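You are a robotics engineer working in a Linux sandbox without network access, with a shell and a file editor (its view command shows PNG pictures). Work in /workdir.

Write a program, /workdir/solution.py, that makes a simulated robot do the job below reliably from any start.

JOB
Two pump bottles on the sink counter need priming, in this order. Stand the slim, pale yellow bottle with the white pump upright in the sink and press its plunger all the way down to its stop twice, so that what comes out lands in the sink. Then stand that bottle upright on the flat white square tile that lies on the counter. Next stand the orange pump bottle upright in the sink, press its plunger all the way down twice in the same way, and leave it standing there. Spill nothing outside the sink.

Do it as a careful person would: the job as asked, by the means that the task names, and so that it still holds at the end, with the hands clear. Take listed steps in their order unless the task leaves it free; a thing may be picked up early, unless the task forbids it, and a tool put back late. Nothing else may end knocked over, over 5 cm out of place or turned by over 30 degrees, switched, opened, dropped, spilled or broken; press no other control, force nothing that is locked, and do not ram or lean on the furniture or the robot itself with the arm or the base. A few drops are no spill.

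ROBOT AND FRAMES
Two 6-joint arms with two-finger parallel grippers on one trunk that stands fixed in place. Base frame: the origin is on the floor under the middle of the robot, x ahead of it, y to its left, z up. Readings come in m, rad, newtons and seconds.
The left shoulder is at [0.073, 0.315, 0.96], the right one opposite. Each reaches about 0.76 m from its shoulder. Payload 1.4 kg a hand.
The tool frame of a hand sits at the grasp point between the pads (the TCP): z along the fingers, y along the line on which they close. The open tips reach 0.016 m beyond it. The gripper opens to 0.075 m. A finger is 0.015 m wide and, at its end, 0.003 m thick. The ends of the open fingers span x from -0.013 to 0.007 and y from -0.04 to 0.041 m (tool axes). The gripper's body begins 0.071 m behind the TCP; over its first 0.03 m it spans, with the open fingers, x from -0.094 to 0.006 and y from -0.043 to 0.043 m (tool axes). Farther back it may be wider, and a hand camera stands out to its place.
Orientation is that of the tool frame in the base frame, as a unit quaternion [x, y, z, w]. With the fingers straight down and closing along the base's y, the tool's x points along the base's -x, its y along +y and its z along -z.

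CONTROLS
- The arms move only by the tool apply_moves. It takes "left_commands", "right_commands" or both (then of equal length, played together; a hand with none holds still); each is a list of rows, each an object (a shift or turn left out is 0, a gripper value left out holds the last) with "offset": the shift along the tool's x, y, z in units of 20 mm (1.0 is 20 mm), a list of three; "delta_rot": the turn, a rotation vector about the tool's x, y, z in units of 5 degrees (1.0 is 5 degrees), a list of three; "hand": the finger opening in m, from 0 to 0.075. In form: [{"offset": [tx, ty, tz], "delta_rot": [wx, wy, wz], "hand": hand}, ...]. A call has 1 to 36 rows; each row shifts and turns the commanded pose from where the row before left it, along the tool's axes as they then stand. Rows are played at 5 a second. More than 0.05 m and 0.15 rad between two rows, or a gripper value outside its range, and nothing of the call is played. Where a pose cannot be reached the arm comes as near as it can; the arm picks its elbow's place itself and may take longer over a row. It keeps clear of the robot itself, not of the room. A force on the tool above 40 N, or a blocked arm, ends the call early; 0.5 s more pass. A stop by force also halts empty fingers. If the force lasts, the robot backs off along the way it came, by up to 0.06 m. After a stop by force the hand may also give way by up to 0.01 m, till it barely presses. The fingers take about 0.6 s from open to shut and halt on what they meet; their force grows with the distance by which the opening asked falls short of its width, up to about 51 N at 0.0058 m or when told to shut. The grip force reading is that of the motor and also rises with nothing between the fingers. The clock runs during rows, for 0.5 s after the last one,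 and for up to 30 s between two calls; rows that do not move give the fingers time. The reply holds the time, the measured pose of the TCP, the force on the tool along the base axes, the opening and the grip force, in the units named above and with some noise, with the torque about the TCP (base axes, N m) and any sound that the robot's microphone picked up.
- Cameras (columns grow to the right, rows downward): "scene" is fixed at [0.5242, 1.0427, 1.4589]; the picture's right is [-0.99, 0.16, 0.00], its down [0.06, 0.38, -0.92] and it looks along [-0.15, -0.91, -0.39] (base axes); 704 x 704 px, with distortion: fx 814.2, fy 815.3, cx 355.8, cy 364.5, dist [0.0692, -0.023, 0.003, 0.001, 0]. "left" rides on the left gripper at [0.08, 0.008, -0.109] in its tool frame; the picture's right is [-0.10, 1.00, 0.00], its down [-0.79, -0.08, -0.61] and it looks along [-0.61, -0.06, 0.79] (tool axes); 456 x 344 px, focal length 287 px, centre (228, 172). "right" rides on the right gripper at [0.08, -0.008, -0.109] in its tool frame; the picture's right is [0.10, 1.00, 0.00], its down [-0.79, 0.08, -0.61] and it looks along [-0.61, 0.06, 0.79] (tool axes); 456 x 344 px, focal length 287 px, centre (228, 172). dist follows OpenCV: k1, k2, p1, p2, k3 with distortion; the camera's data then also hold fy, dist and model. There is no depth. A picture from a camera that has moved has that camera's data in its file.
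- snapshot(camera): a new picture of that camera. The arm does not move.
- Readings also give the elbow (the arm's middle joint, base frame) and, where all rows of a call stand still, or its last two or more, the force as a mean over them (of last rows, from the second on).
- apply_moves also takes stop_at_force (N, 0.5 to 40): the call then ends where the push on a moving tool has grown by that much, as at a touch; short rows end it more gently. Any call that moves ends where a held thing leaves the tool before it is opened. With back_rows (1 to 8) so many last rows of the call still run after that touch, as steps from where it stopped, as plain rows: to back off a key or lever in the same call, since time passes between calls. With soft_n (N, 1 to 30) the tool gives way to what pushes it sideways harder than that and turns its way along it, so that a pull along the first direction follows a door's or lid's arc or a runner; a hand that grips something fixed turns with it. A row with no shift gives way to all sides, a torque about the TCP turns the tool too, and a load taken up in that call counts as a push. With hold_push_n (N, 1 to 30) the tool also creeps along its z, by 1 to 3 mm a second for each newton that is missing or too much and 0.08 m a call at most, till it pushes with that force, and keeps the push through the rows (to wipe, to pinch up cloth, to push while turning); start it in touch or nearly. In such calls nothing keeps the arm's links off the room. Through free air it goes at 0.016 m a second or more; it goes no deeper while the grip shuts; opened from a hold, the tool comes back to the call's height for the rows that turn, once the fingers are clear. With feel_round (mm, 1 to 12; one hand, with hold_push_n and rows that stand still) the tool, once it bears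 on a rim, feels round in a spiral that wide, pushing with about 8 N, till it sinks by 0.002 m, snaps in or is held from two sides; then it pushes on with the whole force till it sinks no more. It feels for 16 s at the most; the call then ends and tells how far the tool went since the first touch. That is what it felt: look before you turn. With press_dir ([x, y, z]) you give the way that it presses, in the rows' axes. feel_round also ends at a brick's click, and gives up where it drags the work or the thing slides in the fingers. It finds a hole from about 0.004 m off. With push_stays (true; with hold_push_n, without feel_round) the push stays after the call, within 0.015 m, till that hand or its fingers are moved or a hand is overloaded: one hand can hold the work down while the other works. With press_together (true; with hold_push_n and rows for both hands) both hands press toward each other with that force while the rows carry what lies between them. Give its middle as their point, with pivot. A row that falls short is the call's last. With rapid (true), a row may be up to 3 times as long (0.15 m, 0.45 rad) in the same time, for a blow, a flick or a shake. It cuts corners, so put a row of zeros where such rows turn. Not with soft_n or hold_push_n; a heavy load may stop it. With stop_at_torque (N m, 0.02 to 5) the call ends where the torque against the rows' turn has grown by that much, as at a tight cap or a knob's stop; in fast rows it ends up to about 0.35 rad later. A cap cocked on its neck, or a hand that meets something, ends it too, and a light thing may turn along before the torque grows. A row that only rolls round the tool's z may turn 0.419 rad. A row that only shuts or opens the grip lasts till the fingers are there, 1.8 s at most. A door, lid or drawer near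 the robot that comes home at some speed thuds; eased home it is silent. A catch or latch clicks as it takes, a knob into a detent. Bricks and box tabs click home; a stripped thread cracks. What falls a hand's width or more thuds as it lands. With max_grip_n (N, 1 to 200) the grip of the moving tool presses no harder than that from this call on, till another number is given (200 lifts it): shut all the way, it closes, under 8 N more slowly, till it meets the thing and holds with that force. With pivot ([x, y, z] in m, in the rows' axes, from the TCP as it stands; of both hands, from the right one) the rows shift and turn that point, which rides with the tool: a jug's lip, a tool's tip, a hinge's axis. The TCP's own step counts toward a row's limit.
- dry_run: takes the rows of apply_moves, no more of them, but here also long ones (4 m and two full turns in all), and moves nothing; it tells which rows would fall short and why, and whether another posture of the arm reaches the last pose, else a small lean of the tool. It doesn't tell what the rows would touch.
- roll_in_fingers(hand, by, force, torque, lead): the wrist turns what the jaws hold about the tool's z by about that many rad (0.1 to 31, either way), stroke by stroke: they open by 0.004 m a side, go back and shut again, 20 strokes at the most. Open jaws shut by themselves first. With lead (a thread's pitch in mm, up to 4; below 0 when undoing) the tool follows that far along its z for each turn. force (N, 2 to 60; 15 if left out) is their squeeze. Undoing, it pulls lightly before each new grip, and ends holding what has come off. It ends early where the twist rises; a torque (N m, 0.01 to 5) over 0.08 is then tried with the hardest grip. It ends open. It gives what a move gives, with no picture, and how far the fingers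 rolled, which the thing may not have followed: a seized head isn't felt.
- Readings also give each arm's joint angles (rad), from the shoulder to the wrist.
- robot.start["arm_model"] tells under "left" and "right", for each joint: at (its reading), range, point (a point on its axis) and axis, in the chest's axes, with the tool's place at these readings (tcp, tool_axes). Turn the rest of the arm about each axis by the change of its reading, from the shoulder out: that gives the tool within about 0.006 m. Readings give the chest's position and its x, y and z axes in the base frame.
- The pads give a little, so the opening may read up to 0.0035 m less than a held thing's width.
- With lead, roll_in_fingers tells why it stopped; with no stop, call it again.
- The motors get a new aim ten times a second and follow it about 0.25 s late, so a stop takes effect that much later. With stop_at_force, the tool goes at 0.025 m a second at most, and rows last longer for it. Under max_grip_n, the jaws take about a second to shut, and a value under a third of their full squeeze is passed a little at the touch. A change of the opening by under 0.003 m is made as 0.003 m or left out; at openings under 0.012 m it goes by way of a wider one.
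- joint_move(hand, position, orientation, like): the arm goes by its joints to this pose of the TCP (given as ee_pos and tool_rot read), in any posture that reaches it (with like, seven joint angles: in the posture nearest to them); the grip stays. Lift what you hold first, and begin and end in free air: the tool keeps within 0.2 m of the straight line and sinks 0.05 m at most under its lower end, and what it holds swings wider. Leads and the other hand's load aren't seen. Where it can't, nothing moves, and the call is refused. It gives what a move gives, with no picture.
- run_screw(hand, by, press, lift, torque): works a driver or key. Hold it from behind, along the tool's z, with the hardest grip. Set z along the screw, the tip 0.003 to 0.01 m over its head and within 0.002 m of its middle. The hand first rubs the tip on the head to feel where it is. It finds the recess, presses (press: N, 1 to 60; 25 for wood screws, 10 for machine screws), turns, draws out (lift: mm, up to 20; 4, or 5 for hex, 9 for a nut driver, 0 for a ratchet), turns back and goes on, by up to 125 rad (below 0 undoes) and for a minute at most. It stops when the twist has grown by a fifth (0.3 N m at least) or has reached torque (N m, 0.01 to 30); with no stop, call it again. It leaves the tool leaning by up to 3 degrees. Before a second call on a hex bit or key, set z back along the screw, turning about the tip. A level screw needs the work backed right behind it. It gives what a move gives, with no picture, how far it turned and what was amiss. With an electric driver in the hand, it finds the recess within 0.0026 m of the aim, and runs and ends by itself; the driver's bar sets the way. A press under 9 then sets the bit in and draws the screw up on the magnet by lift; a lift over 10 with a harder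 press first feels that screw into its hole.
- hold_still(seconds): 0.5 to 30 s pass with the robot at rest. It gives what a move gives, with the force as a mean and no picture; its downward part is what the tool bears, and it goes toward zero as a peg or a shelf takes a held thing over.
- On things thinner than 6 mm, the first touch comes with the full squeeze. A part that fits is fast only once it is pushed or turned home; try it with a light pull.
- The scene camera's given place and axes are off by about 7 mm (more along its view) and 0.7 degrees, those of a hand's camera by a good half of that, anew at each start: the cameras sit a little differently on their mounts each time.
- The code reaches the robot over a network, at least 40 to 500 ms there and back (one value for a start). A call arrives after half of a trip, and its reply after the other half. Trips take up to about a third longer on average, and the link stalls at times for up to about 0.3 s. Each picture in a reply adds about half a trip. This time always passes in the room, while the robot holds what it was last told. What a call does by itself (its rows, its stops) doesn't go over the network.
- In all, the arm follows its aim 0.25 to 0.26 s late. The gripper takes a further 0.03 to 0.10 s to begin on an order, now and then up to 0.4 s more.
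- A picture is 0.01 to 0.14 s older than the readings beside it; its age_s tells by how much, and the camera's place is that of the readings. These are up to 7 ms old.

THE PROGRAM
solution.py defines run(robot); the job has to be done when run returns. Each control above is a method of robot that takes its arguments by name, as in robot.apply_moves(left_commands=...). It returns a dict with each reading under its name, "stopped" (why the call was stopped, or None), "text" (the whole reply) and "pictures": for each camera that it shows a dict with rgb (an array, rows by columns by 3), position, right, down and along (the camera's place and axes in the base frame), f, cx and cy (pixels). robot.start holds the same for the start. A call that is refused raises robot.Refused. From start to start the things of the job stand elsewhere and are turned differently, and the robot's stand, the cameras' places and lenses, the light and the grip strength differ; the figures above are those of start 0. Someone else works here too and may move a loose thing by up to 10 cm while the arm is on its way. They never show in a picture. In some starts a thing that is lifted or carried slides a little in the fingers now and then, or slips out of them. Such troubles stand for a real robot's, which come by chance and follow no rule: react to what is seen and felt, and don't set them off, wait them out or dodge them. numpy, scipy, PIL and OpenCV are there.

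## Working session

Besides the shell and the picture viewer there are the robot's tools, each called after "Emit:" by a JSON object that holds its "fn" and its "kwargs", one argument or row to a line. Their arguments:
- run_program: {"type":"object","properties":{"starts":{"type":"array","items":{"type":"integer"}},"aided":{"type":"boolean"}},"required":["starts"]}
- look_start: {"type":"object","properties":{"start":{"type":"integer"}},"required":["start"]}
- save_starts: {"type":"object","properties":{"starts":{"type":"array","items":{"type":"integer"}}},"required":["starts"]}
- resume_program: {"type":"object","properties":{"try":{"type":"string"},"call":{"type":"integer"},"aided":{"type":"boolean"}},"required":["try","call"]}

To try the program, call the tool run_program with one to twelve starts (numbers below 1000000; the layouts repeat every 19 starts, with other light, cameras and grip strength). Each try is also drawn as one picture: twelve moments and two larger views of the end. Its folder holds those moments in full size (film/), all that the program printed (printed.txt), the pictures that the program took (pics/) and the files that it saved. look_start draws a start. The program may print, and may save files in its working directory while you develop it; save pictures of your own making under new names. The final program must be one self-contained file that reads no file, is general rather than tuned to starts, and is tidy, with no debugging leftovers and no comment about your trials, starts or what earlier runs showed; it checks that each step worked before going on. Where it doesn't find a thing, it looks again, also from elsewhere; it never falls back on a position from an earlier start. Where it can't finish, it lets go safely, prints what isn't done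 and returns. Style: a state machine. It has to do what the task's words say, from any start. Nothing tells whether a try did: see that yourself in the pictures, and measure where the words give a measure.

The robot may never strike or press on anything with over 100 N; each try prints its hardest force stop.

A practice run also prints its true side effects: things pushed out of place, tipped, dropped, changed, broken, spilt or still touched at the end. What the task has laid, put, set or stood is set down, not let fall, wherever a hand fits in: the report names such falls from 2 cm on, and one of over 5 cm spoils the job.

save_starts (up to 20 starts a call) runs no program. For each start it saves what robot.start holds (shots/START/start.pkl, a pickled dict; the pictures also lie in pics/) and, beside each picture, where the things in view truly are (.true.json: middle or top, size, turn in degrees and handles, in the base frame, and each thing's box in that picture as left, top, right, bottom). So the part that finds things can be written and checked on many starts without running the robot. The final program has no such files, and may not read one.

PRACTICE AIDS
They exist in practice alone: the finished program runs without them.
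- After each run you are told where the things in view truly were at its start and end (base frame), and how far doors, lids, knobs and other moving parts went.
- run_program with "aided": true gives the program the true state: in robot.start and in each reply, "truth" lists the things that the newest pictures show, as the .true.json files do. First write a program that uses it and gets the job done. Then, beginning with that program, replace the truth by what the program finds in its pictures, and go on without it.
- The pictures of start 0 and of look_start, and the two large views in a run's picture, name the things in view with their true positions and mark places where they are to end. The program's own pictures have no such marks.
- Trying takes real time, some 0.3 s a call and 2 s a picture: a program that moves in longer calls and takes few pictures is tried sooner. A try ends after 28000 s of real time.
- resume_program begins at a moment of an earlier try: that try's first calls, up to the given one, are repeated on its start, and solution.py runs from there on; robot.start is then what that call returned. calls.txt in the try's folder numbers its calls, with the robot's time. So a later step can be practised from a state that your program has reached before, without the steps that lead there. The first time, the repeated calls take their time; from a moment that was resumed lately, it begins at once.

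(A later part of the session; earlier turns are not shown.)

```bash
cd /workdir && cat src/30_arm.py src/35_hand.py
```

```text
# -------------------------------------------------------------------- arms

class Chain:
    """Kinematics of one arm."""

    def __init__(self, model, chest):
        used = np.linalg.norm(model["axis"], axis=1) > 0.5
        self.rest = np.array(model["at"])[used]
        self.axes = unit(np.array(model["axis"])[used])
        self.points = np.array(model["point"])[used] + chest
        self.limits = np.array(model["range"])[used] + [0.05, -0.05]
        self.limits[2, 0] = ELBOW_STRAIGHTEST
        self.tcp = np.array(model["tcp"]) + chest
        self.tool = turn(turn_vector(np.array(model["tool_axes"]).T))

    def forward(self, joints):
        """Position, axes and Jacobian of the tool."""
        rot, shift, axes, points = np.eye(3), np.zeros(3), [], []
        turns = turn(self.axes * (joints - self.rest)[:, None])
        for axis, point, step in zip(self.axes, self.points, turns):
            axes.append(rot @ axis)
            points.append(rot @ point + shift)
            shift = shift + rot @ (point - step @ point)
            rot = rot @ step
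        pos = rot @ self.tcp + shift
        jacobian = np.hstack([np.cross(axes, pos - np.array(points)), axes]).T
        return pos, rot @ self.tool, jacobian

    def inverse(self, pos, rot):
        """Joint angles nearest to a pose, and whether they reach it."""
        joints = self.rest.copy()
        for _ in range(30):
            now, axes, jacobian = self.forward(joints)
            error = np.r_[pos - now, turn_vector(rot @ axes.T)]
            if np.linalg.norm(error) < 2e-5:
                return joints, True
            step = np.linalg.solve(jacobian.T @ jacobian + 1e-5 * np.eye(6), jacobian.T @ error)
            step *= min(1.0, 0.5 / np.abs(step).max())
            joints = np.clip(joints + step, *self.limits.T)
        return joints, False


class Arm:
    """One arm, with its sag under load and its crooked readings taken out."""

    def __init__(self, robot, side):
        self.robot, self.side = robot, side
        self.reading = robot.start
        self.chain = Chain(robot.start["arm_model"][side], np.array(robot.start["chest position"]))
        self.base = self.chain.points[0] * [1, 1, 0]
        self.outward = np.sign(self.base[1])
        self.skew = np.eye(3)           # true tool axes, in the read ones
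        self.offset = np.zeros(3)       # true position, from the read one
        self.sent = self.read_pose()    # the pose that the rows have led to
        self.aim = self.read_pose()     # the read pose that is wanted
        self.load = 0.0                 # upward force that the hand is to exert
        self.trim = np.zeros(6)         # joint offsets against friction

    def read_pose(self):
        return (np.array(self.reading[self.side + "_ee_pos"]),
                Rotation.from_quat(self.reading[self.side + "_tool_rot"]).as_matrix())

    @property
    def pos(self):
        return self.read_pose()[0] + self.offset

    @property
    def rot(self):
        return self.read_pose()[1] @ self.skew

    @property
    def opening(self):
        return self.reading[self.side + "_gripper_width"]

    @property
    def heading(self):
        return np.arctan2(-self.rot[0, 1], self.rot[1, 1])

    def bearing(self, point):
        return np.arctan2(point[1] - self.base[1], point[0] - self.base[0])

    def as_read(self, pos, rot):
        return pos - self.offset, rot @ self.skew.T

    def reaches(self, pos, rot):
        return self.chain.inverse(*self.as_read(pos, rot))[1]

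    def command(self, pos, rot, load, trim):
        """The pose to ask for so that the soft joints end at a read pose."""
        joints = self.chain.inverse(pos, rot)[0]
        give = self.chain.forward(joints)[2][2] * load / JOINT_STIFFNESS
        return self.chain.forward(joints + give + trim)[:2]

    def play(self, poses, openings=()):
        """Send one row for each commanded pose."""
        rows = []
        for (last_pos, last_rot), (pos, rot) in zip([self.sent] + poses, poses):
            rows.append({"offset": (last_rot.T @ (pos - last_pos) / 0.02).tolist(),
                         "delta_rot": (turn_vector(last_rot.T @ rot) / (5 * DEG)).tolist()})
        for row, opening in zip(rows, openings):
            row["hand"] = float(opening)
        for first in range(0, len(rows), 36):
            self.reading = self.robot.apply_moves(**{self.side + "_commands": rows[first:first + 36]})
            self.sent = poses[:first + 36][-1]
            if self.reading["stopped"]:
                self.forget_commands()
                raise Trouble(f"the {self.side} arm was stopped: {self.reading['stopped']}")

    def forget_commands(self):
        self.sent = self.aim = self.read_pose()
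        self.load, self.trim = 0.0, np.zeros(6)

    def move(self, *waypoints, load=None, speed=0.16, keep_trim=False):
        """Go through (position, axes) waypoints, easing in and out."""
        load = self.load if load is None else load
        trim = self.trim if keep_trim else np.zeros(6)
        path = [self.aim] + [self.as_read(*pose) for pose in waypoints]
        legs = [(b[0] - a[0], turn_vector(a[1].T @ b[1])) for a, b in zip(path, path[1:])]
        times = np.cumsum([0.0] + [max(np.linalg.norm(shift) / speed, np.linalg.norm(spin) / 0.5, 1e-3)
                                   for shift, spin in legs])
        count = int(np.ceil(5 * max(times[-1], abs(load - self.load) / 10)))
        pace = np.r_[0.5, np.ones(count - 1), 0.5] if count > 1 else np.ones(1)
        poses = []
        for part in np.cumsum(pace) / pace.sum():
            along = np.interp(part * times[-1], times, np.arange(len(path)))
            leg = min(int(along), len(legs) - 1)
            poses.append(self.command(path[leg][0] + (along - leg) * legs[leg][0],
                                      path[leg][1] @ turn((along - leg) * legs[leg][1]),
                                      self.load + part * (load - self.load),
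                                      self.trim + part * (trim - self.trim)))
        self.aim, self.load, self.trim = path[-1], load, trim
        self.play(poses)

    def miss(self):
        """Shift and turn from the read pose to the wanted one."""
        pos, rot = self.read_pose()
        return np.r_[self.aim[0] - pos, turn_vector(self.aim[1] @ rot.T)]

    def add_trim(self, miss):
        jacobian = self.chain.forward(self.chain.inverse(*self.aim)[0])[2]
        self.trim = np.clip(self.trim + np.linalg.solve(jacobian, miss), -0.06, 0.06)

    def settle(self, within=0.0015):
        """Work off the error that friction has left."""
        for _ in range(4):
            miss = self.miss()
            if np.linalg.norm(miss[:3]) < within and np.linalg.norm(miss[3:]) < DEG:
                return
            self.add_trim(0.8 * miss)
            self.play([self.command(*self.aim, self.load, self.trim)])
        if np.linalg.norm(self.miss()[:3]) > 0.008:
            raise Trouble(f"the {self.side} hand does not get to its place")

    def grip(self, *openings):
        """Stand still and take the fingers through these openings."""
        self.play([self.sent] * len(openings), openings)


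class Hand(Arm):
    """An arm with its camera and its standard moves."""

    def __init__(self, robot, side):
        super().__init__(robot, side)
        self.mount = np.zeros(3)    # the camera's true place on the hand, from the given one

    def look(self):
        picture = self.robot.snapshot(camera=self.side)["pictures"][self.side]
        return View(picture, *self.read_pose(), self.opening).correct(self.skew, self.offset, self.mount)

    def rise(self):
        """Back away from the counter, then come up over it."""
        bearing = self.bearing(self.pos)
        if self.pos[2] < COUNTER_Z + 0.15:
            self.move((self.base + 0.19 * ahead(bearing) + (self.pos[2] + 0.04) * UP, hand_axes(bearing, 0.0)),
                      self.lookout(bearing))

    def lookout(self, bearing, raised=0.0):
        """A pose in front of the counter from which the camera overlooks it."""
        return self.base + 0.2 * ahead(bearing) + (COUNTER_Z + 0.22 + raised) * UP, hand_axes(bearing, 30 * DEG)

    def park(self, bearing=0.0, raised=0.0):
        self.move(*[self.lookout(angle, raised) for angle in np.linspace(self.bearing(self.pos), bearing, 4)])

    def look_toward(self, bearing, raised=0.0):
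        self.park(bearing, raised)
        return self.look()

    def sweep(self, attempt):
        """Views of the counter from the outside inward, from other places at each attempt."""
        return [self.look_toward(self.outward * (angle - 8 * (attempt % 3)) * DEG, 0.04 * (attempt % 3))
                for angle in (32, 11, -10, -31)]

    def calibrate(self, views):
        """Learn the errors of the readings from a sweep, and correct it. Gives the x of the sink's middle."""
        mount = measure_mount(views)
        if mount is None:
            raise Trouble(f"the {self.side} camera does not make out the fingertips")
        skew = measure_skew([view.correct(self.skew, self.offset, mount) for view in views], self.skew)
        counter = find_counter([view.correct(skew, self.offset, mount) for view in views])
        if counter is None:
            raise Trouble(f"the {self.side} camera does not make out the counter")
        self.skew, self.offset, self.mount = skew, self.offset + (COUNTER_Z - counter[1]) * UP, mount
        for view in views:
            view.correct(self.skew, self.offset, self.mount)
        return counter[0]

    def release(self):
        """Open slowly at first, so that a leaning bottle rights itself gently."""
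        width = self.opening
        self.grip(*np.minimum(width + np.array([0.001, 0.004, 0.008, 0.012, 0.018, 0.026]), OPEN), OPEN, OPEN)
```

```bash
cd /workdir && sed -n 1,290p src/40_job.py
```

```text
# ----------------------------------------------------------- state machine

LIFT = 0.035                # a carried bottle's foot above the counter
CARRY_Z = COUNTER_Z + LIFT
SINK_TILTS = np.arange(40, 49, 2) * DEG     # steep enough for the camera to clear the ledge
COUNTER_TILTS = np.arange(42, 76, 3) * DEG
SPARE = 0.012               # reach and room to keep in hand at a goal
HAND_CLEARANCE = 0.105      # from the other bottle's axis to the hand's middle line
PRESS_TILT = 48 * DEG
FLEX = 0.0003               # m / N by which the fingertips bend ahead under a press
MAX_PRESS = 30.0
STROKES = 2
EMPTY = 0.003               # shut fingers that are closer than this hold nothing
MAX_TROUBLES = 10
MAX_TRIPS = 12


class State(Enum):
    SURVEY = auto()
    LOOK = auto()
    PLAN = auto()
    APPROACH = auto()
    PICK = auto()
    CARRY = auto()
    SET_DOWN = auto()
    PUMP = auto()
    RECOVER = auto()
    GIVE_UP = auto()
    DONE = auto()


class Place(Enum):
    SINK = auto()
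    LEDGE = auto()      # where one hand leaves a bottle for the other
    TILE = auto()


@dataclass
class Hold:
    """A bottle's foot and axis in the frame of the hand that holds it."""
    foot: np.ndarray
    axis: np.ndarray

    @classmethod
    def planned(cls, bottle, tilt):
        axis = hand_axes(0.0, tilt).T @ UP
        return cls(-bottle.grip_height * axis, axis)

    def pose(self, foot, heading, lean=0.0):
        """The hand's pose that puts the foot there; a lean swings the top back."""
        forward = unit(np.cross([0.0, 1.0, 0.0], self.axis))
        upright = np.array([forward, np.cross(self.axis, forward), self.axis])
        rot = turn(heading * UP) @ turn([0.0, -lean, 0.0]) @ upright
        return foot - rot @ self.foot, rot


@dataclass
class Trip:
    """One pick and place."""
    place: Place
    tilt: float
    pick_heading: float
    goal: np.ndarray
    goal_heading: float


class Job:
    def __init__(self, robot):
        self.left, self.right = Hand(robot, "left"), Hand(robot, "right")
        self.yellow = Bottle("pale yellow bottle", 0.0185, 0.173, 1.7, pale_yellow)
        self.orange = Bottle("orange bottle", 0.026, 0.178, 3.3, orange)
        self.bottle = self.yellow   # the bottle being dealt with
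        self.hand = self.left       # the hand at work
        self.at_bottle = False      # whether that hand is out over the counter
        self.sink = self.tile = self.trip = self.hold = None
        self.troubles = self.trips = 0

    def run(self):
        steps = {State.SURVEY: self.survey, State.LOOK: self.look, State.PLAN: self.plan,
                 State.APPROACH: self.approach, State.PICK: self.pick, State.CARRY: self.carry,
                 State.SET_DOWN: self.set_down, State.PUMP: self.pump, State.RECOVER: self.recover,
                 State.GIVE_UP: self.give_up}
        state = State.SURVEY
        while state is not State.DONE:
            try:
                state = steps[state]()
            except Trouble as trouble:
                print(f"{state.name}: {trouble}")
                self.troubles += 1
                state = State.RECOVER if self.troubles <= MAX_TROUBLES else State.GIVE_UP

    # States. Each returns the next one or raises Trouble.

    def survey(self):
        """Raise both hands, calibrate their cameras, and find the sink and the loose things."""
        for hand in (self.left, self.right):
            hand.rise()
        left, right = self.left.sweep(self.troubles), self.right.sweep(self.troubles)
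        self.sink = find_sink(left + right, (self.left.calibrate(left) + self.right.calibrate(right)) / 2)
        if self.sink is None:
            raise Trouble("the sink is not to be seen")
        self.find_things(left + right)
        return State.PLAN

    def look(self):
        """With both hands clear, see where everything stands now."""
        self.withdraw()
        views = []
        for place in (self.yellow.foot, self.orange.foot, self.tile):
            if place is not None:
                hand = self.by_nearness(place)[0]
                views.append(hand.look_toward(hand.bearing(place)))
        self.find_things(views)
        return State.PLAN

    def plan(self):
        """Choose the next step from where the bottles stand and how often they were pumped."""
        if self.at_bottle and self.is_finished(self.bottle):
            return State.LOOK
        to_do = [bottle for bottle in (self.yellow, self.orange) if not self.is_finished(bottle)]
        if not to_do:
            return State.DONE
        bottle = self.bottle = to_do[0]
        place = Place.TILE if bottle is self.yellow and bottle.strokes == STROKES else Place.SINK
        if bottle.foot is None or (place is Place.TILE and self.tile is None) or self.trips > MAX_TRIPS:
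            return State.GIVE_UP
        if place is Place.SINK and is_sunk(bottle.foot):
            hand, self.trip = self.hand if self.at_bottle else self.by_nearness(bottle.foot)[0], None
        else:
            hand, self.trip = self.choose_trip(place)
        if self.at_bottle and hand is not self.hand:
            return State.LOOK
        self.hand = hand
        return State.APPROACH

    def approach(self):
        """Bring the open fingers up to the bottle in stages, looking again at each."""
        hand, bottle, trip = self.hand, self.bottle, self.trip
        if not self.at_bottle:
            heading, tilt = (trip.pick_heading, trip.tilt) if trip else self.press_stance()
            self.partner(hand).park()
            hand.park(hand.bearing(bottle.foot - 0.25 * ahead(heading)))
            self.at_bottle = True
            for back, up, lowest in ((0.13, 0.03, 0.1), (0.05, 0.015, 0.045)):
                pos = bottle.foot - back * ahead(heading)
                pos[2] = max(pos[2] + bottle.grip_height + up, COUNTER_Z + lowest)
                hand.move((pos, hand_axes(heading, tilt)))
                self.sight_bottle(0.03)
        return State.PICK if trip else State.PUMP

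    def pick(self):
        """Grip the bottle by its collar and lift it."""
        hand, bottle, trip = self.hand, self.bottle, self.trip
        self.trips += 1
        for _ in range(4):
            hand.move((bottle.foot + bottle.grip_height * UP, hand_axes(trip.pick_heading, trip.tilt)),
                      speed=0.06, keep_trim=True)
            hand.settle()
            self.sight_bottle()
            if np.linalg.norm(bottle.foot + bottle.grip_height * UP - hand.pos) < 0.0035:
                break
        else:
            raise Trouble(f"the fingers do not line up with the {bottle.name}")
        hand.grip(0.05, 0.036, 0.0, 0.0, 0.0)
        self.hold = Hold.planned(bottle, trip.tilt)
        self.check_grip()
        hand.move(self.carry_pose(bottle.foot + LIFT * UP, trip.pick_heading), load=bottle.weight, speed=0.05)
        self.check_hold()
        return State.CARRY

    def carry(self):
        """Bring the bottle over its goal, low and round the other bottle."""
        hand, trip = self.hand, self.trip
        start, heading = hand.pos + hand.rot @ self.hold.foot, hand.heading
        path = [self.carry_pose(np.r_[start[:2], z], heading) for z in np.arange(CARRY_Z, start[2] + 0.005, -0.04)[::-1]]
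        if trip.place is Place.TILE:
            bearing = hand.bearing(self.tile) - hand.outward * 24 * DEG
            viewpoint = hand.base + 0.21 * ahead(bearing)
            hand.move(*path, *self.route(start, heading, viewpoint, bearing), hand.lookout(bearing), speed=0.12)
            self.aim_at_tile()
            start, heading, path = viewpoint, bearing, []
        hand.move(*path, *self.route(start, heading, trip.goal, trip.goal_heading), speed=0.12)
        self.check_hold()
        return State.SET_DOWN

    def set_down(self):
        """Lower the bottle until it bears on its foot, let go and see that it stands."""
        hand, bottle, trip = self.hand, self.bottle, self.trip
        if trip.place is Place.SINK:
            hand.move(*[self.carry_pose(trip.goal + rise * UP, trip.goal_heading)
                        for rise in (0.15, 0.11, 0.07, LIFT)], speed=0.1)
            self.check_hold()
        self.lower(trip.goal, trip.goal_heading)
        hand.release()
        self.hold, bottle.foot = None, trip.goal
        hand.move((hand.pos + 0.03 * UP - 0.015 * ahead(hand.heading), hand.rot), speed=0.06)
        self.sight_bottle()
        return State.PLAN

    def pump(self):
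        """Press the plunger to its stop with the shut fingertips, stroke by stroke."""
        hand, bottle = self.hand, self.bottle
        beside = hand.pos, hand.rot
        rot = hand_axes(hand.heading, self.press_tilt(hand.heading))
        hand.move((self.touch_point(rot) + 0.018 * UP, rot), speed=0.08)
        hand.settle(0.006)
        hand.grip(0.0, 0.0, 0.0)
        while bottle.strokes < STROKES:
            self.hover(rot)
            self.press(rot)
        hand.grip(OPEN, OPEN, OPEN)
        hand.move(beside, speed=0.08)
        self.sight_bottle()
        return State.PLAN

    def recover(self):
        """Go on with a bottle that is still held; else clear the hand and look afresh."""
        if self.sink is None:
            return State.SURVEY
        if self.hold and self.hand.opening > EMPTY:
            self.hand.move((self.hand.pos + 0.01 * UP, self.hand.rot), load=self.bottle.weight, speed=0.05)
            self.check_hold()
            return State.CARRY
        self.hold = None
        return State.LOOK

    def give_up(self):
        """Put down what is held, clear the hand and tell what is left undone."""
        try:
            if self.hold and self.hand.opening > EMPTY:
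                self.put_back()
            self.withdraw()
        except Trouble as trouble:
            print(f"Could not clear the hand: {trouble}")
        for bottle, place in ((self.yellow, "on the tile"), (self.orange, "in the sink")):
            if not self.is_finished(bottle):
                print(f"Not done: the {bottle.name}, pumped {bottle.strokes} of {STROKES} times, is to end {place}.")
        return State.DONE

    # Planning.

    @property
    def other(self):
        return self.orange if self.bottle is self.yellow else self.yellow

    def is_finished(self, bottle):
        if bottle.foot is None or bottle.strokes < STROKES:
            return False
        return self.on_tile(bottle.foot) if bottle is self.yellow else is_sunk(bottle.foot)

    def on_tile(self, foot):
        return self.tile is not None and flat_distance(foot, self.tile) < TILE_HALF - self.yellow.radius

    def by_nearness(self, place):
        return sorted((self.left, self.right), key=lambda hand: flat_distance(hand.base, place))

    def partner(self, hand):
        return self.right if hand is self.left else self.left

    def goals(self, hand, place):
        """Spots for the bottle's foot, the best first."""
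        x, y = self.sink
        taker = self.partner(hand)
        if place is Place.TILE:
            return [self.tile]
        if place is Place.LEDGE:
            ledge = [np.array([x - SINK_HALF[0] - LEDGE_WIDTH / 2, aside, COUNTER_Z])
                     for aside in hand.outward * np.arange(0.04, 0.25, 0.02)]
            return [spot for spot in ledge if self.clearance(spot, taker.bearing(spot)) > HAND_CLEARANCE + 0.02]
        spots = [np.array([x - short, y + hand.outward * aside, SINK_Z])
                 for short in (0.095, 0.105) for aside in np.r_[np.arange(0.13, -0.14, -0.02), 0.15]]
        hands = [hand]
        if self.bottle is self.yellow and hand.outward * self.tile[1] < 0:
            hands.append(taker)
        return sorted(spots, key=lambda spot: sum(self.awkwardness(each, spot) for each in hands))

    def awkwardness(self, hand, spot):
        """How far the hand has to tilt and swing to hold the bottle at a spot in the sink."""
        for tilt in SINK_TILTS:
            heading = self.free_heading(hand, spot, tilt, SPARE)
            if heading is not None:
                return min(tilt + 0.4 * abs(heading - hand.bearing(spot)), 52 * DEG)
        return 52 * DEG

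    def clearance(self, foot, heading):
        """Distance from the other bottle to a hand that works at this spot."""
        if self.other.foot is None:
            return np.inf
        offset = (self.other.foot - foot)[:2]
```

```bash
cd /workdir && sed -n 290,520p src/40_job.py; cat dev/harness.py dev/lg.py dev/pics.py dev/mk.sh dev/ed.py dev/ds.py
```

```text
        offset = (self.other.foot - foot)[:2]
        along = np.clip(offset @ ahead(heading)[:2], -0.25, 0.0)
        return np.linalg.norm(offset - along * ahead(heading)[:2])

    def free_heading(self, hand, foot, tilt, spare=0.002):
        """A heading from which the hand can hold the bottle at this spot, or None."""
        collar = foot + self.bottle.grip_height * UP
        for swing in (0, 10, -10, 20, -20, 30, -30, 40, -40):
            heading = hand.bearing(foot) + swing * DEG
            if self.clearance(foot, heading) > HAND_CLEARANCE + spare:
                beyond = collar + spare * ahead(heading) + 0.004 * UP
                return heading if hand.reaches(beyond, hand_axes(heading, tilt)) else None
        return None

    def plan_trip(self, hand, place):
        foot = self.bottle.foot
        deep = place is Place.SINK or is_sunk(foot)
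        picks = [(tilt, self.free_heading(hand, foot, tilt, spare))
                 for spare in (SPARE, 0.002) for tilt in (SINK_TILTS if deep else COUNTER_TILTS)]
        picks = [(tilt, heading) for tilt, heading in picks if heading is not None]
        for goal in self.goals(hand, place) if picks else []:
            for tilt, pick_heading in picks:
                goal_heading = self.free_heading(hand, goal, tilt, SPARE)
                if goal_heading is not None:
                    return Trip(place, tilt, pick_heading, goal, goal_heading)
        return None

    def choose_trip(self, place):
        """A hand and its trip to a place, or else to the ledge, where the other hand takes over."""
        for stop in (place, Place.LEDGE):
            for hand in self.by_nearness(self.bottle.foot):
                trip = self.plan_trip(hand, stop)
                if trip:
                    return hand, trip
        raise Trouble(f"no hand can get at the {self.bottle.name}")

    def touch_point(self, rot):
        """Where the hand is when its fingertips rest on the pump's head."""
        return self.bottle.foot + (self.bottle.height + HEAD_HEIGHT) * UP - rot @ FINGERTIP

    def press_tilt(self, heading):
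        for tilt in PRESS_TILT + np.arange(0, 13, 2) * DEG:
            rot = hand_axes(heading, tilt)
            if self.hand.reaches(self.touch_point(rot) + 0.025 * UP, rot):
                return tilt
        raise Trouble(f"the pump of the {self.bottle.name} is out of reach")

    def press_stance(self):
        heading = self.free_heading(self.hand, self.bottle.foot, 60 * DEG)
        if heading is None:
            raise Trouble(f"the hand cannot get at the pump of the {self.bottle.name}")
        return heading, self.press_tilt(heading)

    def route(self, start, start_heading, goal, goal_heading):
        """Poses that lead back to a lane along the counter, along it and in to the goal."""
        for lane in np.arange(min(start[0], goal[0]), 0.24, -0.02):
            corners = np.array([np.r_[(foot - back * (foot[0] - lane) / np.cos(heading) * ahead(heading))[:2], heading]
                                for foot, heading, back in ((start, start_heading, 0), (start, start_heading, 1),
                                                            (goal, goal_heading, 1), (goal, goal_heading, 0))])
            steps = np.vstack([np.linspace(a, b, 2 + int(flat_distance(a, b) / 0.04))[1:]
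                               for a, b in zip(corners, corners[1:])])
            if all(self.clearance(step, step[2]) > HAND_CLEARANCE - 0.005 for step in steps):
                break
        return [self.carry_pose(np.array([x, y, CARRY_Z]), heading) for x, y, heading in steps]

    def carry_pose(self, foot, heading):
        """The hand's pose for a foot's place, leaning the bottle only to reach it."""
        for lean in np.arange(0, 31, 2) * DEG:
            pose = self.hold.pose(foot, heading, lean)
            if self.hand.reaches(*pose):
                return pose
        raise Trouble(f"the {self.hand.side} hand cannot carry the bottle that far")

    # Looking.

    def find_things(self, views):
        """Find the bottles and the tile in these views, with more views for what they do not show."""
        found = {}
        for attempt in range(3):
            if attempt:
                views = self.left.sweep(attempt) + self.right.sweep(attempt)
            for thing in {self.yellow, self.orange, Place.TILE} - set(found):
                place = find_tile(views, self.sink) if thing is Place.TILE else find_bottle(views, thing, self.sink)
                if place is not None:
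                    found[thing] = place
            if len(found) == 3:
                break
        self.tile = found.get(Place.TILE, self.tile)
        for bottle in (self.yellow, self.orange):
            bottle.foot = self.grounded(found[bottle].foot) if bottle in found else None

    def grounded(self, foot):
        """A measured foot, put at the height of what it stands on."""
        return np.r_[foot[:2], SINK_Z if is_sunk(foot) else TILE_Z if self.on_tile(foot) else COUNTER_Z]

    def view_of(self, foot):
        view = self.hand.look()
        return view.into(self.sink) if is_sunk(foot) else view

    def sight_bottle(self, within=0.018):
        """Measure where the bottle stands, from close by. Its height also tells the hand's own."""
        bottle = self.bottle
        seen = locate_bottle(self.view_of(bottle.foot), bottle, bottle.foot, within=within)
        if not seen or seen.axis[2] < np.cos(5 * DEG) or np.linalg.norm(seen.foot - bottle.foot) > within + 0.01:
            raise Trouble(f"the {bottle.name} does not stand where it was")
        foot = seen.foot + bottle.height * (seen.axis - UP)
        bottle.foot = self.grounded(foot)
        self.hand.offset = self.hand.offset + bottle.foot - foot

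    def aim_at_tile(self):
        """Look for the tile again, past the bottle in the hand."""
        hand, trip = self.hand, self.trip
        tile = find_tile([hand.look()], self.sink)
        for swing in (24, 0, -45):
            if tile is None:
                tile = find_tile([hand.look_toward(hand.bearing(self.tile) + hand.outward * swing * DEG)], self.sink)
        if tile is None:
            raise Trouble("the tile is not to be seen")
        self.tile = tile
        heading = self.free_heading(hand, tile, trip.tilt)
        if heading is None:
            self.put_back()
            raise Trouble("the tile cannot be reached with this grip")
        trip.goal, trip.goal_heading = tile, heading

    def check_grip(self):
        if self.hand.opening < EMPTY:
            raise Trouble(f"the {self.bottle.name} is not in the fingers")

    def check_hold(self):
        """Measure how the bottle now sits in the fingers."""
        self.check_grip()
        hand = self.hand
        foot, axis = hand.pos + hand.rot @ self.hold.foot, hand.rot @ self.hold.axis
        view = self.view_of(foot)
        seen = locate_bottle(view, self.bottle, foot, axis, sway=2 * DEG)
        if not seen:
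            raise Trouble(f"the {self.bottle.name} is not seen in the fingers")
        if seen.axis @ axis < np.cos(3.5 * DEG):
            axis = seen.axis
        self.hold = Hold(hand.rot.T @ (seen.foot - hand.pos), hand.rot.T @ axis)

    # Moving.

    def withdraw(self):
        """Take the fingers up and back, off the bottle, and park the hand."""
        hand = self.hand
        if self.at_bottle:
            if hand.opening < OPEN - 0.005:
                hand.grip(OPEN, OPEN, OPEN)
            pos, rot, back = hand.pos, hand.rot, -ahead(hand.heading)
            clear = pos + min(0.12, flat_distance(pos, hand.base) - 0.2) * back
            clear[2] = max(pos[2] + 0.02, COUNTER_Z + 0.14)
            hand.move((pos + 0.03 * back + 0.02 * UP, rot), (clear, rot), hand.lookout(hand.bearing(clear)), load=0.0)
            self.at_bottle = False

    def lower(self, goal, heading):
        """Bring the held bottle down until it sinks no more."""
        hand = self.hand
        pos, rot = self.hold.pose(goal, heading)
        hand.move((pos + 0.012 * UP, rot), speed=0.05)
        hand.settle(0.003)
        hand.move((pos, rot), load=0.0, speed=0.015, keep_trim=True)
        for _ in range(7):
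            height = hand.pos[2]
            hand.move((np.r_[pos[:2], height - 0.002], rot), load=hand.load - 0.7, speed=0.02, keep_trim=True)
            if hand.pos[2] > height - 0.0015:
                break
        else:
            raise Trouble(f"the {self.bottle.name} finds nothing to stand on")
        hand.move((np.r_[pos[:2], hand.pos[2]], rot), load=0.0, keep_trim=True)

    def put_back(self):
        """Stand the held bottle where it was taken from."""
        hand, foot, heading = self.hand, self.bottle.foot, self.trip.pick_heading
        hand.move(*self.route(hand.pos + hand.rot @ self.hold.foot, hand.heading, foot, heading), speed=0.12)
        self.lower(foot, heading)
        hand.release()
        self.hold = None

    def hover(self, rot):
        """Centre the fingertips just over the pump's head."""
        hand = self.hand
        for _ in range(4):
            hand.move((self.touch_point(rot) + 0.008 * UP, rot), speed=0.03, keep_trim=True)
            hand.settle()
            self.sight_bottle()
            if flat_distance(hand.pos, self.touch_point(rot)) < 0.0028:
                return
        raise Trouble(f"the fingertips do not line up with the {self.bottle.name}")

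    def press(self, rot):
        """One stroke: lean on the head until it is seen to be down, a little harder still, and ease off."""
        hand, bottle = self.hand, self.bottle
        touch, forward = self.touch_point(rot), ahead(hand.heading)

        def lean(force):
            for step in np.linspace(-hand.load, force, 1 + int(np.ceil(abs(force + hand.load) / 3.5)))[1:]:
                hand.add_trim(0.6 * hand.miss() * [1, 1, 0, 0.5, 0.5, 0.5])
                pos = np.r_[(touch - FLEX * step * forward)[:2], min(hand.pos[2], touch[2])]
                hand.move((pos, rot), load=-step, speed=0.02, keep_trim=True)

        lean(1.0)
        force, fault = 10.0, "does not reach its stop"
        while force <= MAX_PRESS:
            lean(force)
            view = self.view_of(bottle.foot)
            tip = hand.pos + hand.rot @ FINGERTIP
            seen = locate_bottle(view, bottle, tip - (bottle.height + HEAD_HEIGHT - 0.8 * STROKE) * UP,
                                 within=0.012, sway=0.3 * DEG, pressed=True)
            if not seen or flat_distance(tip, seen.foot + bottle.height * seen.axis) > 0.007:
                fault = "slides from under the fingertips"
                break
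            travel = plunger_travel(view, bottle, seen)
            print(f"{force:.1f}N {travel * 1000:.1f}", ((tip - seen.foot - bottle.height * seen.axis) @ turn(hand.heading * UP) * 1000)[:2].round(), end="; ")  #DEV
            if travel > STROKE - 0.0012:
                lean(1.2 * force)
                bottle.strokes, fault = bottle.strokes + 1, None
                break
            force += np.clip(force * (STROKE - 0.0004 - travel) / (travel + 0.002), 1.5, 7.0)
        lean(0.5)
        hand.move((touch + 0.016 * UP, rot), load=0.0, speed=0.04)
        if fault:
            raise Trouble(f"the plunger of the {bottle.name} {fault}")


def run(robot):
    Job(robot).run()


# ---- development harness
import pickle as _pk, sys as _sys, time as _time
_LOG=[];_TRUE={}
class _Proxy:
    def __init__(s,robot):
        s._r=robot;s.start=robot.start;s.Refused=robot.Refused;s._note(robot.start)
        _LOG.append(dict(kind='start',r=robot.start,tag='start',truth=dict(_TRUE)))
    def _note(s,r):
        for t in r.get('truth') or []: _TRUE[t['name']]=t
    def __getattr__(s,name):
        def call(**kw):
            f=_sys._getframe(1);tags=[];arm=job=None
            while f and f.f_code.co_name!='run':
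                if not f.f_code.co_name.startswith('<'): tags.append(f.f_code.co_name)
                o=f.f_locals.get('self')
                if isinstance(o,Arm): arm=o
                if isinstance(o,Job): job=o
                f=f.f_back
            r=getattr(s._r,name)(**kw);s._note(r)
            e=dict(kind='snap' if name=='snapshot' else 'move',name=name,kw=kw,r=r,tag='/'.join(t for t in tags[::-1] if t not in('play','view_of')),truth=dict(_TRUE),cam=kw.get('camera'),cpu=_time.process_time())
            if arm: e.update(side=arm.side,aim=arm.aim,sent=arm.sent,load=arm.load,trim=arm.trim,skew=arm.skew,reading=arm.reading if name=='snapshot' else r,mount=getattr(arm,'mount',None),offset=arm.offset.copy())
            if job: e.update(bottle=job.bottle.name,foot=job.bottle.foot,hold=job.hold and (job.hold.foot,job.hold.axis),sink=job.sink,tile=job.tile,goal=job.trip and job.trip.goal)
            _LOG.append(e);return r
        return call
_run=run
def run(robot):
    try: _run(_Proxy(robot))
    finally: _pk.dump(_LOG,open('log.pkl','wb'))
import pickle,sys,numpy as np,re
from scipy.spatial.transform import Rotation as Rot
L=pickle.load(open('runs/'+sys.argv[1]+'/log.pkl','rb'));pat=sys.argv[2] if len(sys.argv)>2 else ''
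lo,hi=(int(sys.argv[3]),int(sys.argv[4])) if len(sys.argv)>3 else (0,9999)
f=lambda v,k=1000,d=0:'['+' '.join(f'{x*k:.{d}f}' for x in v)+']'
for i,e in enumerate(L):
    if e['kind']!='move' or not re.search(pat,e['tag']) or not lo<=i<=hi: continue
    r=e['r'];s=e['side'];p=np.array(r[s+'_ee_pos']);R=Rot.from_quat(r[s+'_tool_rot']).as_matrix()
    o=f"{i} {r['t']} {s[0]} {e['tag'][-22:]} p{f(p)} e{f(p-e['aim'][0])} r{f(Rot.from_matrix(e['aim'][1].T@R).as_rotvec(),57.3,1)} L{e['load']:.1f} w{r[s+'_gripper_width']*1000:.1f}"
    n='cleanser bottle' if 'yellow' in e.get('bottle','') else 'shower oil bottle'
    T=e['truth']
    if n in T and n+' pump' in T:
        ax=-np.array(T[n+' pump']['axis']);c=np.array(T[n]['centre']);h=T[n]['size'][2]
        o+=f" | foot{f(c-ax*h/2)} ax{f(ax[:2],57.3)} col-tcp{f(c+ax*(h/2-.006)-p)} pump{T[n+' pump']['now']*1000:.1f}"
    if 'press' in e['tag']: o+=f" Fz{r[s+'_wrist_force'][2]}"
    extra=[f'{k}:{v}' for k,v in r.items() if not re.match('left|right|chest|t$|text|truth|pictures',k) and v]
    print(o,*extra)
import sys,pickle,numpy as np,cv2,re
sys.path.insert(0,'/workdir/dev');from vw import sheet
ims=[]
for r in sys.argv[2:]:
    L=pickle.load(open(f'runs/{r}/log.pkl','rb'))
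    for i,e in enumerate(L):
        if e['kind']=='snap' and re.search(sys.argv[1],e['cam']+' '+e['tag']):
            im=e['r']['pictures'][e['cam']]['rgb'][::-1,::-1,::-1].copy()
            if e['cam']=='scene': im=cv2.resize(im[::-1,::-1],(344,344),interpolation=cv2.INTER_AREA)
            cv2.putText(im,f"{r[9:]} {i} {e['cam'][0]} {e['tag']}",(4,14),0,.5,(0,255,255));ims.append(im)
sheet(ims,4,'v/a.png')
#!/bin/sh
# usage: mk.sh truth|dev|final
cd /workdir
case $1 in
truth) cat src/*.py dev/harness.py dev/truth_eyes.py > solution.py;;
dev) cat src/*.py dev/harness.py > solution.py;;
final) cat src/*.py | grep -v "#DEV" > solution.py;;
esac
python -c "import ast;ast.parse(open('solution.py').read())"
class Ed:
    def __init__(s,p): s.p='/workdir/'+p;s.s=open(s.p).read()
    def sub(s,a,b):
        assert s.s.count(a)==1,(a,s.s.count(a));s.s=s.s.replace(a,b);return s
    def between(s,a,b,new):
        i=s.s.index(a);j=s.s.index(b,i);s.s=s.s[:i]+new+s.s[j:];return s
    def save(s): open(s.p,'w').write(s.s)
import pickle,glob,numpy as np,re,sys,cv2,functools
sys.path[:0]=['/workdir/dev']
from scipy.spatial.transform import Rotation as Rot
from vw import sheet
from fake import layout
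@functools.lru_cache(4)
def log(r): return pickle.load(open(f'/workdir/runs/{r}/log.pkl','rb'))
def runs(pat=''): return [p.split('/')[-2] for p in sorted(glob.glob('/workdir/runs/*/log.pkl')) if int(p.split('/')[-2][:3])>=7 and re.search(pat,p.split('/')[-2])]
def snaps(rp='',tp=''):
    for r in runs(rp):
        for i,e in enumerate(log(r)):
            if e['kind']=='snap' and e['cam']!='scene' and re.search(tp,e['cam']+' '+e['tag']):
                e=dict(e,run=r,i=i,pic=e['r']['pictures'][e['cam']],id=f"{r[:3]}_{r[9:]}:{i}")
                e['pos']=np.array(e['reading'][e['cam']+'_ee_pos']);e['rot']=Rot.from_quat(e['reading'][e['cam']+'_tool_rot']).as_matrix()
                e['sink_true']=sink(r);yield e
@functools.lru_cache(None)
def sink(r): return np.array(layout(int(r[9:])%19)['care sink']['top'][:2])
def bottle(e,yellow):
    n='cleanser bottle' if yellow else 'shower oil bottle';T=e['truth']
    if n not in T: return None,None
    ax=-np.array(T[n+' pump']['axis']) if n+' pump' in T else np.array([0,0,1.]);ax=ax/np.linalg.norm(ax)
    return np.array(T[n]['centre'])-ax*T[n]['size'][2]/2,ax
def label(im,t): im=np.ascontiguousarray(im);cv2.putText(im,t,(4,14),0,.45,(0,255,255));return im
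import types
S=types.ModuleType('S');sys.modules['S']=S
exec(compile(''.join(open(f).read() for f in sorted(glob.glob('/workdir/src/*.py'))),'/tmp/cat.py','exec'),S.__dict__);open('/tmp/cat.py','w').write(''.join(open(f).read() for f in sorted(glob.glob('/workdir/src/*.py'))))
SX={}
def raw(e): return S.View(e['pic'],e['pos'],e['rot'],e['reading'][e['cam']+'_gripper_width'])
@functools.lru_cache(None)
def calib(r,side):
    vs=[raw(e) for e in snaps(r+'$',side+' (survey|calibrate)')][:4]
    m=S.measure_mount(vs);z=np.zeros(3)
    for v in vs: v.correct(np.eye(3),z,m)
    k=S.measure_skew(vs,np.eye(3));c=S.find_counter([v.correct(k,z,m) for v in vs])
    SX[r,side]=c[0]
    return k,(.88-c[1])*S.UP,m
def view(e): return raw(e).correct(*((e['skew'],e['offset'],e['mount']) if e.get('mount') is not None and e['mount'].any() else calib(e['run'],e['cam'])))
def canvas(v,k=1,g=1): return cv2.resize((255*(v.rgb/255)**g).astype(np.uint8)[:,:,::-1],None,fx=k,fy=k,interpolation=cv2.INTER_CUBIC)
def dots(im,px,k=1,col=(255,0,255),r=0):
    for p in px.reshape(-1,2): cv2.circle(im,tuple(np.round(((p+.5)*k-.5).clip(-9999,9999)).astype(int)),r,col,-1)
def line(im,px,k=1,col=(255,0,255),closed=False): cv2.polylines(im,[np.round(((px+.5)*k-.5).clip(-9999,9999)*16).astype(np.int32)],closed,col,1,cv2.LINE_AA,4)
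```

```bash
cd /workdir && ls runs | tail -20; for r in 010_start19 010_start24 010_start53 010_start55; do echo == $r; cat runs/$r/printed.txt | head -12 | cut -c1-400; done; python dev/lg.py 010_start24 'look' | tail -12
```

```text
008_start19
008_start22
008_start24
008_start30
009_start39
009_start42
009_start44
009_start45
009_start46
009_start47
009_start48
009_start50
009_start51
009_start52
009_start53
009_start55
010_start19
010_start24
010_start53
010_start55
== 010_start19
10.0N 6.1 [-0.  0.]; 17.0N 12.4 [4. 1.]; 10.0N 9.9 [0. 1.]; 12.3N 8.8 [3. 1.]; 16.6N 12.4 [4. 1.]; CARRY: the left arm was stopped: stopped in row 4 (left hand): the held thing left the tool; the commanded pose is now the measured one
Traceback (most recent call last):
  File "solution.py", line 1280, in run
    try: _run(_Proxy(robot))
         ~~~~^^^^^^^^^^^^^^^
  File "solution.py", line 1251, in run
    Job(robot).run()
    ~~~~~~~~~~~~~~^^
== 010_start24
10.0N 7.0 [ 2. -1.]; 16.2N 12.9 [ 4. -2.]; 10.0N 7.6 [ 1. -0.]; 15.2N 12.6 [ 1. -0.]; Traceback (most recent call last):
  File "<frozen runpy>", line 203, in _run_module_as_main
  File "<frozen runpy>", line 88, in _run_code
  File "solution.py", line 1280, in run
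    try: _run(_Proxy(robot))
         ~~~~^^^^^^^^^^^^^^^
  File "solution.py", line 1251, in run
    Job(robot).run()
    ~~~~~~~~~~~~~~^^
  File "solution.py", line 821, in run
== 010_start53
10.0N 7.5 [0. 0.]; 15.4N 12.5 [3. 1.]; 10.0N 7.1 [-1.  0.]; 16.0N 12.7 [4. 0.]; Traceback (most recent call last):
  File "<frozen runpy>", line 203, in _run_module_as_main
  File "<frozen runpy>", line 88, in _run_code
  File "solution.py", line 1280, in run
    try: _run(_Proxy(robot))
         ~~~~^^^^^^^^^^^^^^^
  File "solution.py", line 1251, in run
    Job(robot).run()
    ~~~~~~~~~~~~~~^^
  File "solution.py", line 821, in run
== 010_start55
10.0N 7.5 [-1.  1.]; 15.4N 12.4 [3. 1.]; PUMP: the pale yellow bottle does not stand where it was
10.0N 7.7 [3. 2.]; 15.1N 12.3 [4. 1.]; 10.0N 8.9 [-0. -2.]; 13.4N 12.0 [-0. -2.]; 10.0N 8.1 [-2. -1.]; 14.5N 12.5 [ 1. -1.]; 
127 195.9 r look/withdraw/move p[253 -363 1098] e[2 -1 -0] r[0.1 -0.3 -0.1] L0.0 w75.0 | foot[577 -468 888] ax[-0 -0] col-tcp[324 -105 -44] pump-0.0
128 196.8 r /look_toward/park/move p[251 -362 1097] e[1 -1 -1] r[0.1 -0.0 0.2] L0.0 w75.0 | foot[577 -468 888] ax[-0 -0] col-tcp[326 -106 -43] pump-0.0
130 199.5 r /look_toward/park/move p[250 -237 1098] e[0 -2 -1] r[-0.1 0.1 0.1] L0.0 w75.0 | foot[577 -468 888] ax[-0 -0] col-tcp[327 -231 -43] pump-0.0
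132 202.1 r /look_toward/park/move p[251 -360 1098] e[1 1 -0] r[-0.1 -0.1 -0.2] L0.0 w75.0 | foot[577 -468 888] ax[-0 -0] col-tcp[326 -108 -44] pump-0.0
134 208.1 l /look_toward/park/move p[252 384 1139] e[10 3 4] r[-0.4 -3.1 0.1] L0.0 w75.0 | foot[577 -468 888] ax[-0 -0] col-tcp[325 -852 -85] pump-0.0
136 210.2 l /look_toward/park/move p[272 311 1140] e[12 0 4] r[-0.0 -3.0 0.0] L0.0 w75.0 | foot[577 -468 888] ax[-0 -0] col-tcp[305 -779 -85] pump-0.0
138 212.2 l /look_toward/park/move p[260 235 1137] e[9 -3 1] r[0.1 -3.0 0.1] L0.0 w75.0 | foot[577 -468 888] ax[-0 -0] col-tcp[317 -703 -82] pump-0.0
140 214.3 l /look_toward/park/move p[222 168 1137] e[7 -6 1] r[-0.4 -2.9 0.1] L0.0 w75.0 | foot[577 -468 888] ax[-0 -0] col-tcp[355 -636 -82] pump-0.0
142 216.1 r /look_toward/park/move p[252 -384 1140] e[9 -2 2] r[-0.1 -2.3 -0.1] L0.0 w75.0 | foot[577 -468 888] ax[-0 -0] col-tcp[325 -84 -86] pump-0.0
144 218.2 r /look_toward/park/move p[269 -310 1141] e[9 -0 2] r[-0.5 -2.3 -0.1] L0.0 w75.0 | foot[577 -468 888] ax[-0 -0] col-tcp[308 -158 -86] pump-0.0
146 220.2 r /look_toward/park/move p[258 -237 1140] e[8 1 2] r[-0.1 -2.0 0.1] L0.0 w75.0 | foot[577 -468 888] ax[-0 -0] col-tcp[319 -231 -86] pump-0.0
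148 222.3 r /look_toward/park/move p[221 -169 1141] e[6 5 2] r[0.0 -2.4 -0.2] L0.0 w75.0 | foot[577 -468 888] ax[-0 -0] col-tcp[356 -299 -86] pump-0.0
```

```bash
cd /workdir && python dev/lg.py 010_start19 '' 10 70 | cut -c1-220
```

```text
11 19.3 r /look_toward/park/move p[230 -404 1100] e[1 2 -0] r[-0.1 -0.0 -0.2] L0.0 w74.9 | foot[459 510 880] ax[-0 -0] col-tcp[228 914 -53] pump-0.0
13 21.7 r /look_toward/park/move p[255 -338 1098] e[-1 0 -2] r[-0.1 0.3 0.3] L0.0 w74.9 | foot[459 510 880] ax[-0 -0] col-tcp[204 848 -52] pump-0.0
15 24.0 r /look_toward/park/move p[256 -266 1099] e[-1 -0 -1] r[0.0 0.1 0.3] L0.0 w74.9 | foot[459 510 880] ax[-0 -0] col-tcp[203 776 -52] pump-0.0
17 26.3 r /look_toward/park/move p[232 -199 1100] e[0 -2 -0] r[0.1 -0.2 0.7] L0.0 w74.9 | foot[459 510 880] ax[-0 -0] col-tcp[227 709 -53] pump-0.0
19 37.5 r approach/park/move p[260 -300 1102] e[0 0 0] r[0.1 0.1 -0.1] L0.0 w74.9 | foot[459 510 880] ax[-0 -0] col-tcp[199 810 -55] pump-0.0
20 40.7 l approach/park/move p[236 393 1098] e[-2 1 -1] r[0.0 0.1 -0.1] L0.0 w74.9 | foot[459 510 880] ax[-0 -0] col-tcp[223 117 -51] pump-0.0
21 42.5 l approach/move p[346 450 1078] e[-1 1 2] r[-0.0 -0.3 0.2] L0.0 w74.9 | foot[459 510 880] ax[-0 -0] col-tcp[113 60 -31] pump-0.0
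23 45.0 l approach/move p[414 486 1058] e[-5 0 -1] r[0.2 0.3 0.3] L0.0 w74.9 | foot[459 510 880] ax[-0 -0] col-tcp[45 24 -12] pump-0.0
25 47.8 l pick/move p[458 507 1044] e[-5 -1 -1] r[0.3 0.3 0.3] L0.0 w74.9 | foot[459 510 880] ax[-0 -0] col-tcp[1 3 3] pump-0.0
26 48.9 l pick/settle p[464 509 1046] e[0 0 1] r[0.2 -0.2 0.0] L0.0 w74.9 | foot[459 510 880] ax[-0 -0] col-tcp[-5 1 1] pump-0.0
28 52.0 l pick/grip p[465 509 1047] e[2 1 3] r[0.2 -0.4 -0.2] L0.0 w26.8 | foot[459 510 880] ax[-0 -0] col-tcp[-6 1 1] pump-0.0
29 53.9 l pick/move p[462 508 1082] e[-1 -0 3] r[0.1 -0.6 -0.2] L1.7 w26.8 | foot[456 509 916] ax[-0 -0] col-tcp[-6 1 0] pump-0.0
31 59.4 l carry/move p[585 270 1084] e[-4 -0 2] r[0.3 0.2 0.2] L1.7 w26.8 | foot[589 272 916] ax[-3 -1] col-tcp[-6 1 0] pump-0.0
33 63.3 l set_down/move p[605 268 926] e[-0 0 1] r[0.1 0.2 0.2] L1.7 w26.8 | foot[597 271 758] ax[1 -1] col-tcp[-6 1 -1] pump-0.0
35 66.1 l set_down/lower/move p[609 269 916] e[1 -1 12] r[0.1 -1.1 0.1] L1.7 w26.8 | foot[605 271 748] ax[-1 -1] col-tcp[-6 0 -0] pump-0.0
36 67.2 l set_down/lower/settle p[608 270 904] e[0 0 1] r[0.1 0.0 0.1] L1.7 w26.8 | foot[600 271 737] ax[1 -1] col-tcp[-6 -0 0] pump-0.0
37 69.2 l set_down/lower/move p[604 269 891] e[-3 0 -1] r[0.2 0.8 0.0] L0.0 w26.8 | foot[595 271 724] ax[1 -1] col-tcp[-6 -0 0] pump-0.0
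38 70.4 l set_down/lower/move p[607 269 891] e[-0 0 2] r[0.2 0.0 -0.1] L-0.7 w26.8 | foot[595 271 724] ax[2 -1] col-tcp[-6 -0 0] pump-0.0
39 71.5 l set_down/lower/move p[607 270 891] e[-0 0 0] r[0.2 0.0 -0.1] L0.0 w26.8 | foot[595 271 724] ax[2 -1] col-tcp[-6 -0 0] pump-0.0
40 75.2 l set_down/release/grip p[607 269 892] e[-0 -0 0] r[0.2 -0.1 -0.1] L0.0 w74.9 | foot[595 271 724] ax[-0 -0] col-tcp[-12 2 -0] pump-0.0
41 76.8 l set_down/move p[594 269 916] e[2 -1 -6] r[0.0 0.4 0.1] L0.0 w74.9 | foot[595 271 724] ax[-0 -0] col-tcp[1 2 -25] pump-0.0
43 79.2 l pump/move p[588 271 955] e[-0 -0 -5] r[-0.0 0.9 -0.2] L0.0 w74.9 | foot[595 271 724] ax[-0 -0] col-tcp[7 0 -64] pump-0.0
44 81.1 l pump/grip p[588 270 955] e[-0 -1 -5] r[0.0 0.8 -0.1] L0.0 w0.0 | foot[595 271 724] ax[-0 -0] col-tcp[7 1 -63] pump-0.0
45 82.5 l pump/hover/move p[587 270 950] e[-1 -1 -0] r[0.1 0.3 -0.1] L0.0 w0.0 | foot[595 271 724] ax[-0 -0] col-tcp[8 1 -58] pump-0.0
46 83.6 l pump/hover/settle p[588 271 950] e[-0 -0 -0] r[-0.0 0.2 -0.2] L0.0 w0.0 | foot[595 271 724] ax[-0 -0] col-tcp[7 0 -58] pump-0.0
48 85.9 l pump/press/lean/move p[587 272 941] e[-3 -1 0] r[-0.1 -0.0 -0.0] L-1.0 w0.0 | foot[595 271 724] ax[-0 -0] col-tcp[8 -1 -50] pump-0.0 Fz0.3
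49 87.4 l pump/press/lean/move p[587 274 939] e[-2 1 -1] r[0.1 0.4 0.1] L-4.0 w0.0 | foot[595 271 724] ax[-0 -0] col-tcp[8 -3 -49] pump1.0 Fz2.9
50 88.8 l pump/press/lean/move p[585 274 936] e[-2 1 -4] r[0.2 0.7 0.2] L-7.0 w0.0 | foot[595 271 724] ax[-0 -0] col-tcp[10 -3 -45] pump4.1 Fz5.7
51 90.3 l pump/press/lean/move p[587 273 932] e[0 0 -3] r[0.2 0.5 0.2] L-10.0 w0.0 | foot[595 271 724] ax[-0 -0] col-tcp[8 -2 -42] pump5.9 Fz9.0
53 92.4 l pump/press/lean/move p[586 274 928] e[0 0 -5] r[0.1 0.5 0.0] L-13.5 w0.0 | foot[595 271 724] ax[-0 -0] col-tcp[9 -3 -37] pump9.0 Fz12.9
54 93.8 l pump/press/lean/move p[586 273 923] e[1 -0 -5] r[0.1 -0.2 0.1] L-17.0 w0.0 | foot[595 271 724] ax[-0 -0] col-tcp[9 -2 -32] pump12.7 Fz15.1
56 95.9 l pump/press/lean/move p[584 271 919] e[1 -2 -4] r[0.1 -0.4 -0.0] L-20.4 w0.0 | foot[595 271 724] ax[-0 -0] col-tcp[11 -0 -28] pump13.0 Fz18.7
57 97.4 l pump/press/lean/move p[589 273 922] e[4 0 3] r[0.0 -1.5 -0.2] L-17.1 w0.0 | foot[595 271 724] ax[-0 -0] col-tcp[6 -2 -31] pump13.0 Fz14.9
58 98.8 l pump/press/lean/move p[590 274 925] e[5 1 4] r[-0.1 -1.7 -0.2] L-13.8 w0.0 | foot[595 271 724] ax[-0 -0] col-tcp[5 -3 -35] pump10.2 Fz12.2
59 100.3 l pump/press/lean/move p[590 274 929] e[4 1 3] r[-0.1 -1.7 -0.1] L-10.4 w0.0 | foot[595 271 724] ax[-0 -0] col-tcp[5 -3 -38] pump7.8 Fz8.9
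60 101.7 l pump/press/lean/move p[588 273 933] e[1 -0 4] r[-0.0 -0.8 -0.1] L-7.1 w0.0 | foot[595 271 724] ax[-0 -0] col-tcp[7 -2 -43] pump5.5 Fz6.4
61 103.2 l pump/press/lean/move p[587 273 937] e[-1 0 4] r[-0.1 -0.6 -0.0] L-3.8 w0.0 | foot[595 271 724] ax[-0 -0] col-tcp[8 -2 -47] pump2.7 Fz3.2
62 104.6 l pump/press/lean/move p[587 273 941] e[-3 -0 4] r[-0.1 -0.1 0.1] L-0.5 w0.0 | foot[595 271 724] ax[-0 -0] col-tcp[8 -2 -50] pump-0.0 Fz-0.8
63 106.2 l pump/press/move p[587 273 952] e[-2 0 -4] r[0.0 0.5 -0.1] L0.0 w0.0 | foot[595 271 724] ax[-0 -0] col-tcp[8 -2 -62] pump-0.0 Fz-2.4
64 107.7 l pump/hover/move p[589 272 952] e[-0 -1 4] r[0.2 -0.1 -0.0] L0.0 w0.0 | foot[595 271 724] ax[-0 -0] col-tcp[6 -1 -62] pump-0.0
65 108.8 l pump/hover/settle p[589 273 950] e[-1 0 2] r[0.0 -0.2 -0.1] L0.0 w0.0 | foot[595 271 724] ax[-0 -0] col-tcp[6 -2 -60] pump-0.0
66 109.8 l pump/hover/settle p[589 273 950] e[-1 -0 1] r[0.1 -0.2 0.0] L0.0 w0.0 | foot[595 271 724] ax[-0 -0] col-tcp[6 -2 -59] pump-0.0
68 112.2 l pump/press/lean/move p[590 272 941] e[1 0 1] r[0.0 -0.4 0.0] L-1.0 w0.0 | foot[595 271 724] ax[-0 -0] col-tcp[5 -1 -50] pump-0.0 Fz1.2
69 113.7 l pump/press/lean/move p[588 272 939] e[0 0 -2] r[-0.1 0.1 0.1] L-4.0 w0.0 | foot[595 271 724] ax[-0 -0] col-tcp[6 -1 -48] pump1.2 Fz4.1
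70 115.1 l pump/press/lean/move p[587 272 935] e[0 0 -4] r[0.1 0.4 0.1] L-7.0 w0.0 | foot[595 271 724] ax[-0 -0] col-tcp[8 -1 -44] pump4.4 Fz5.5
```

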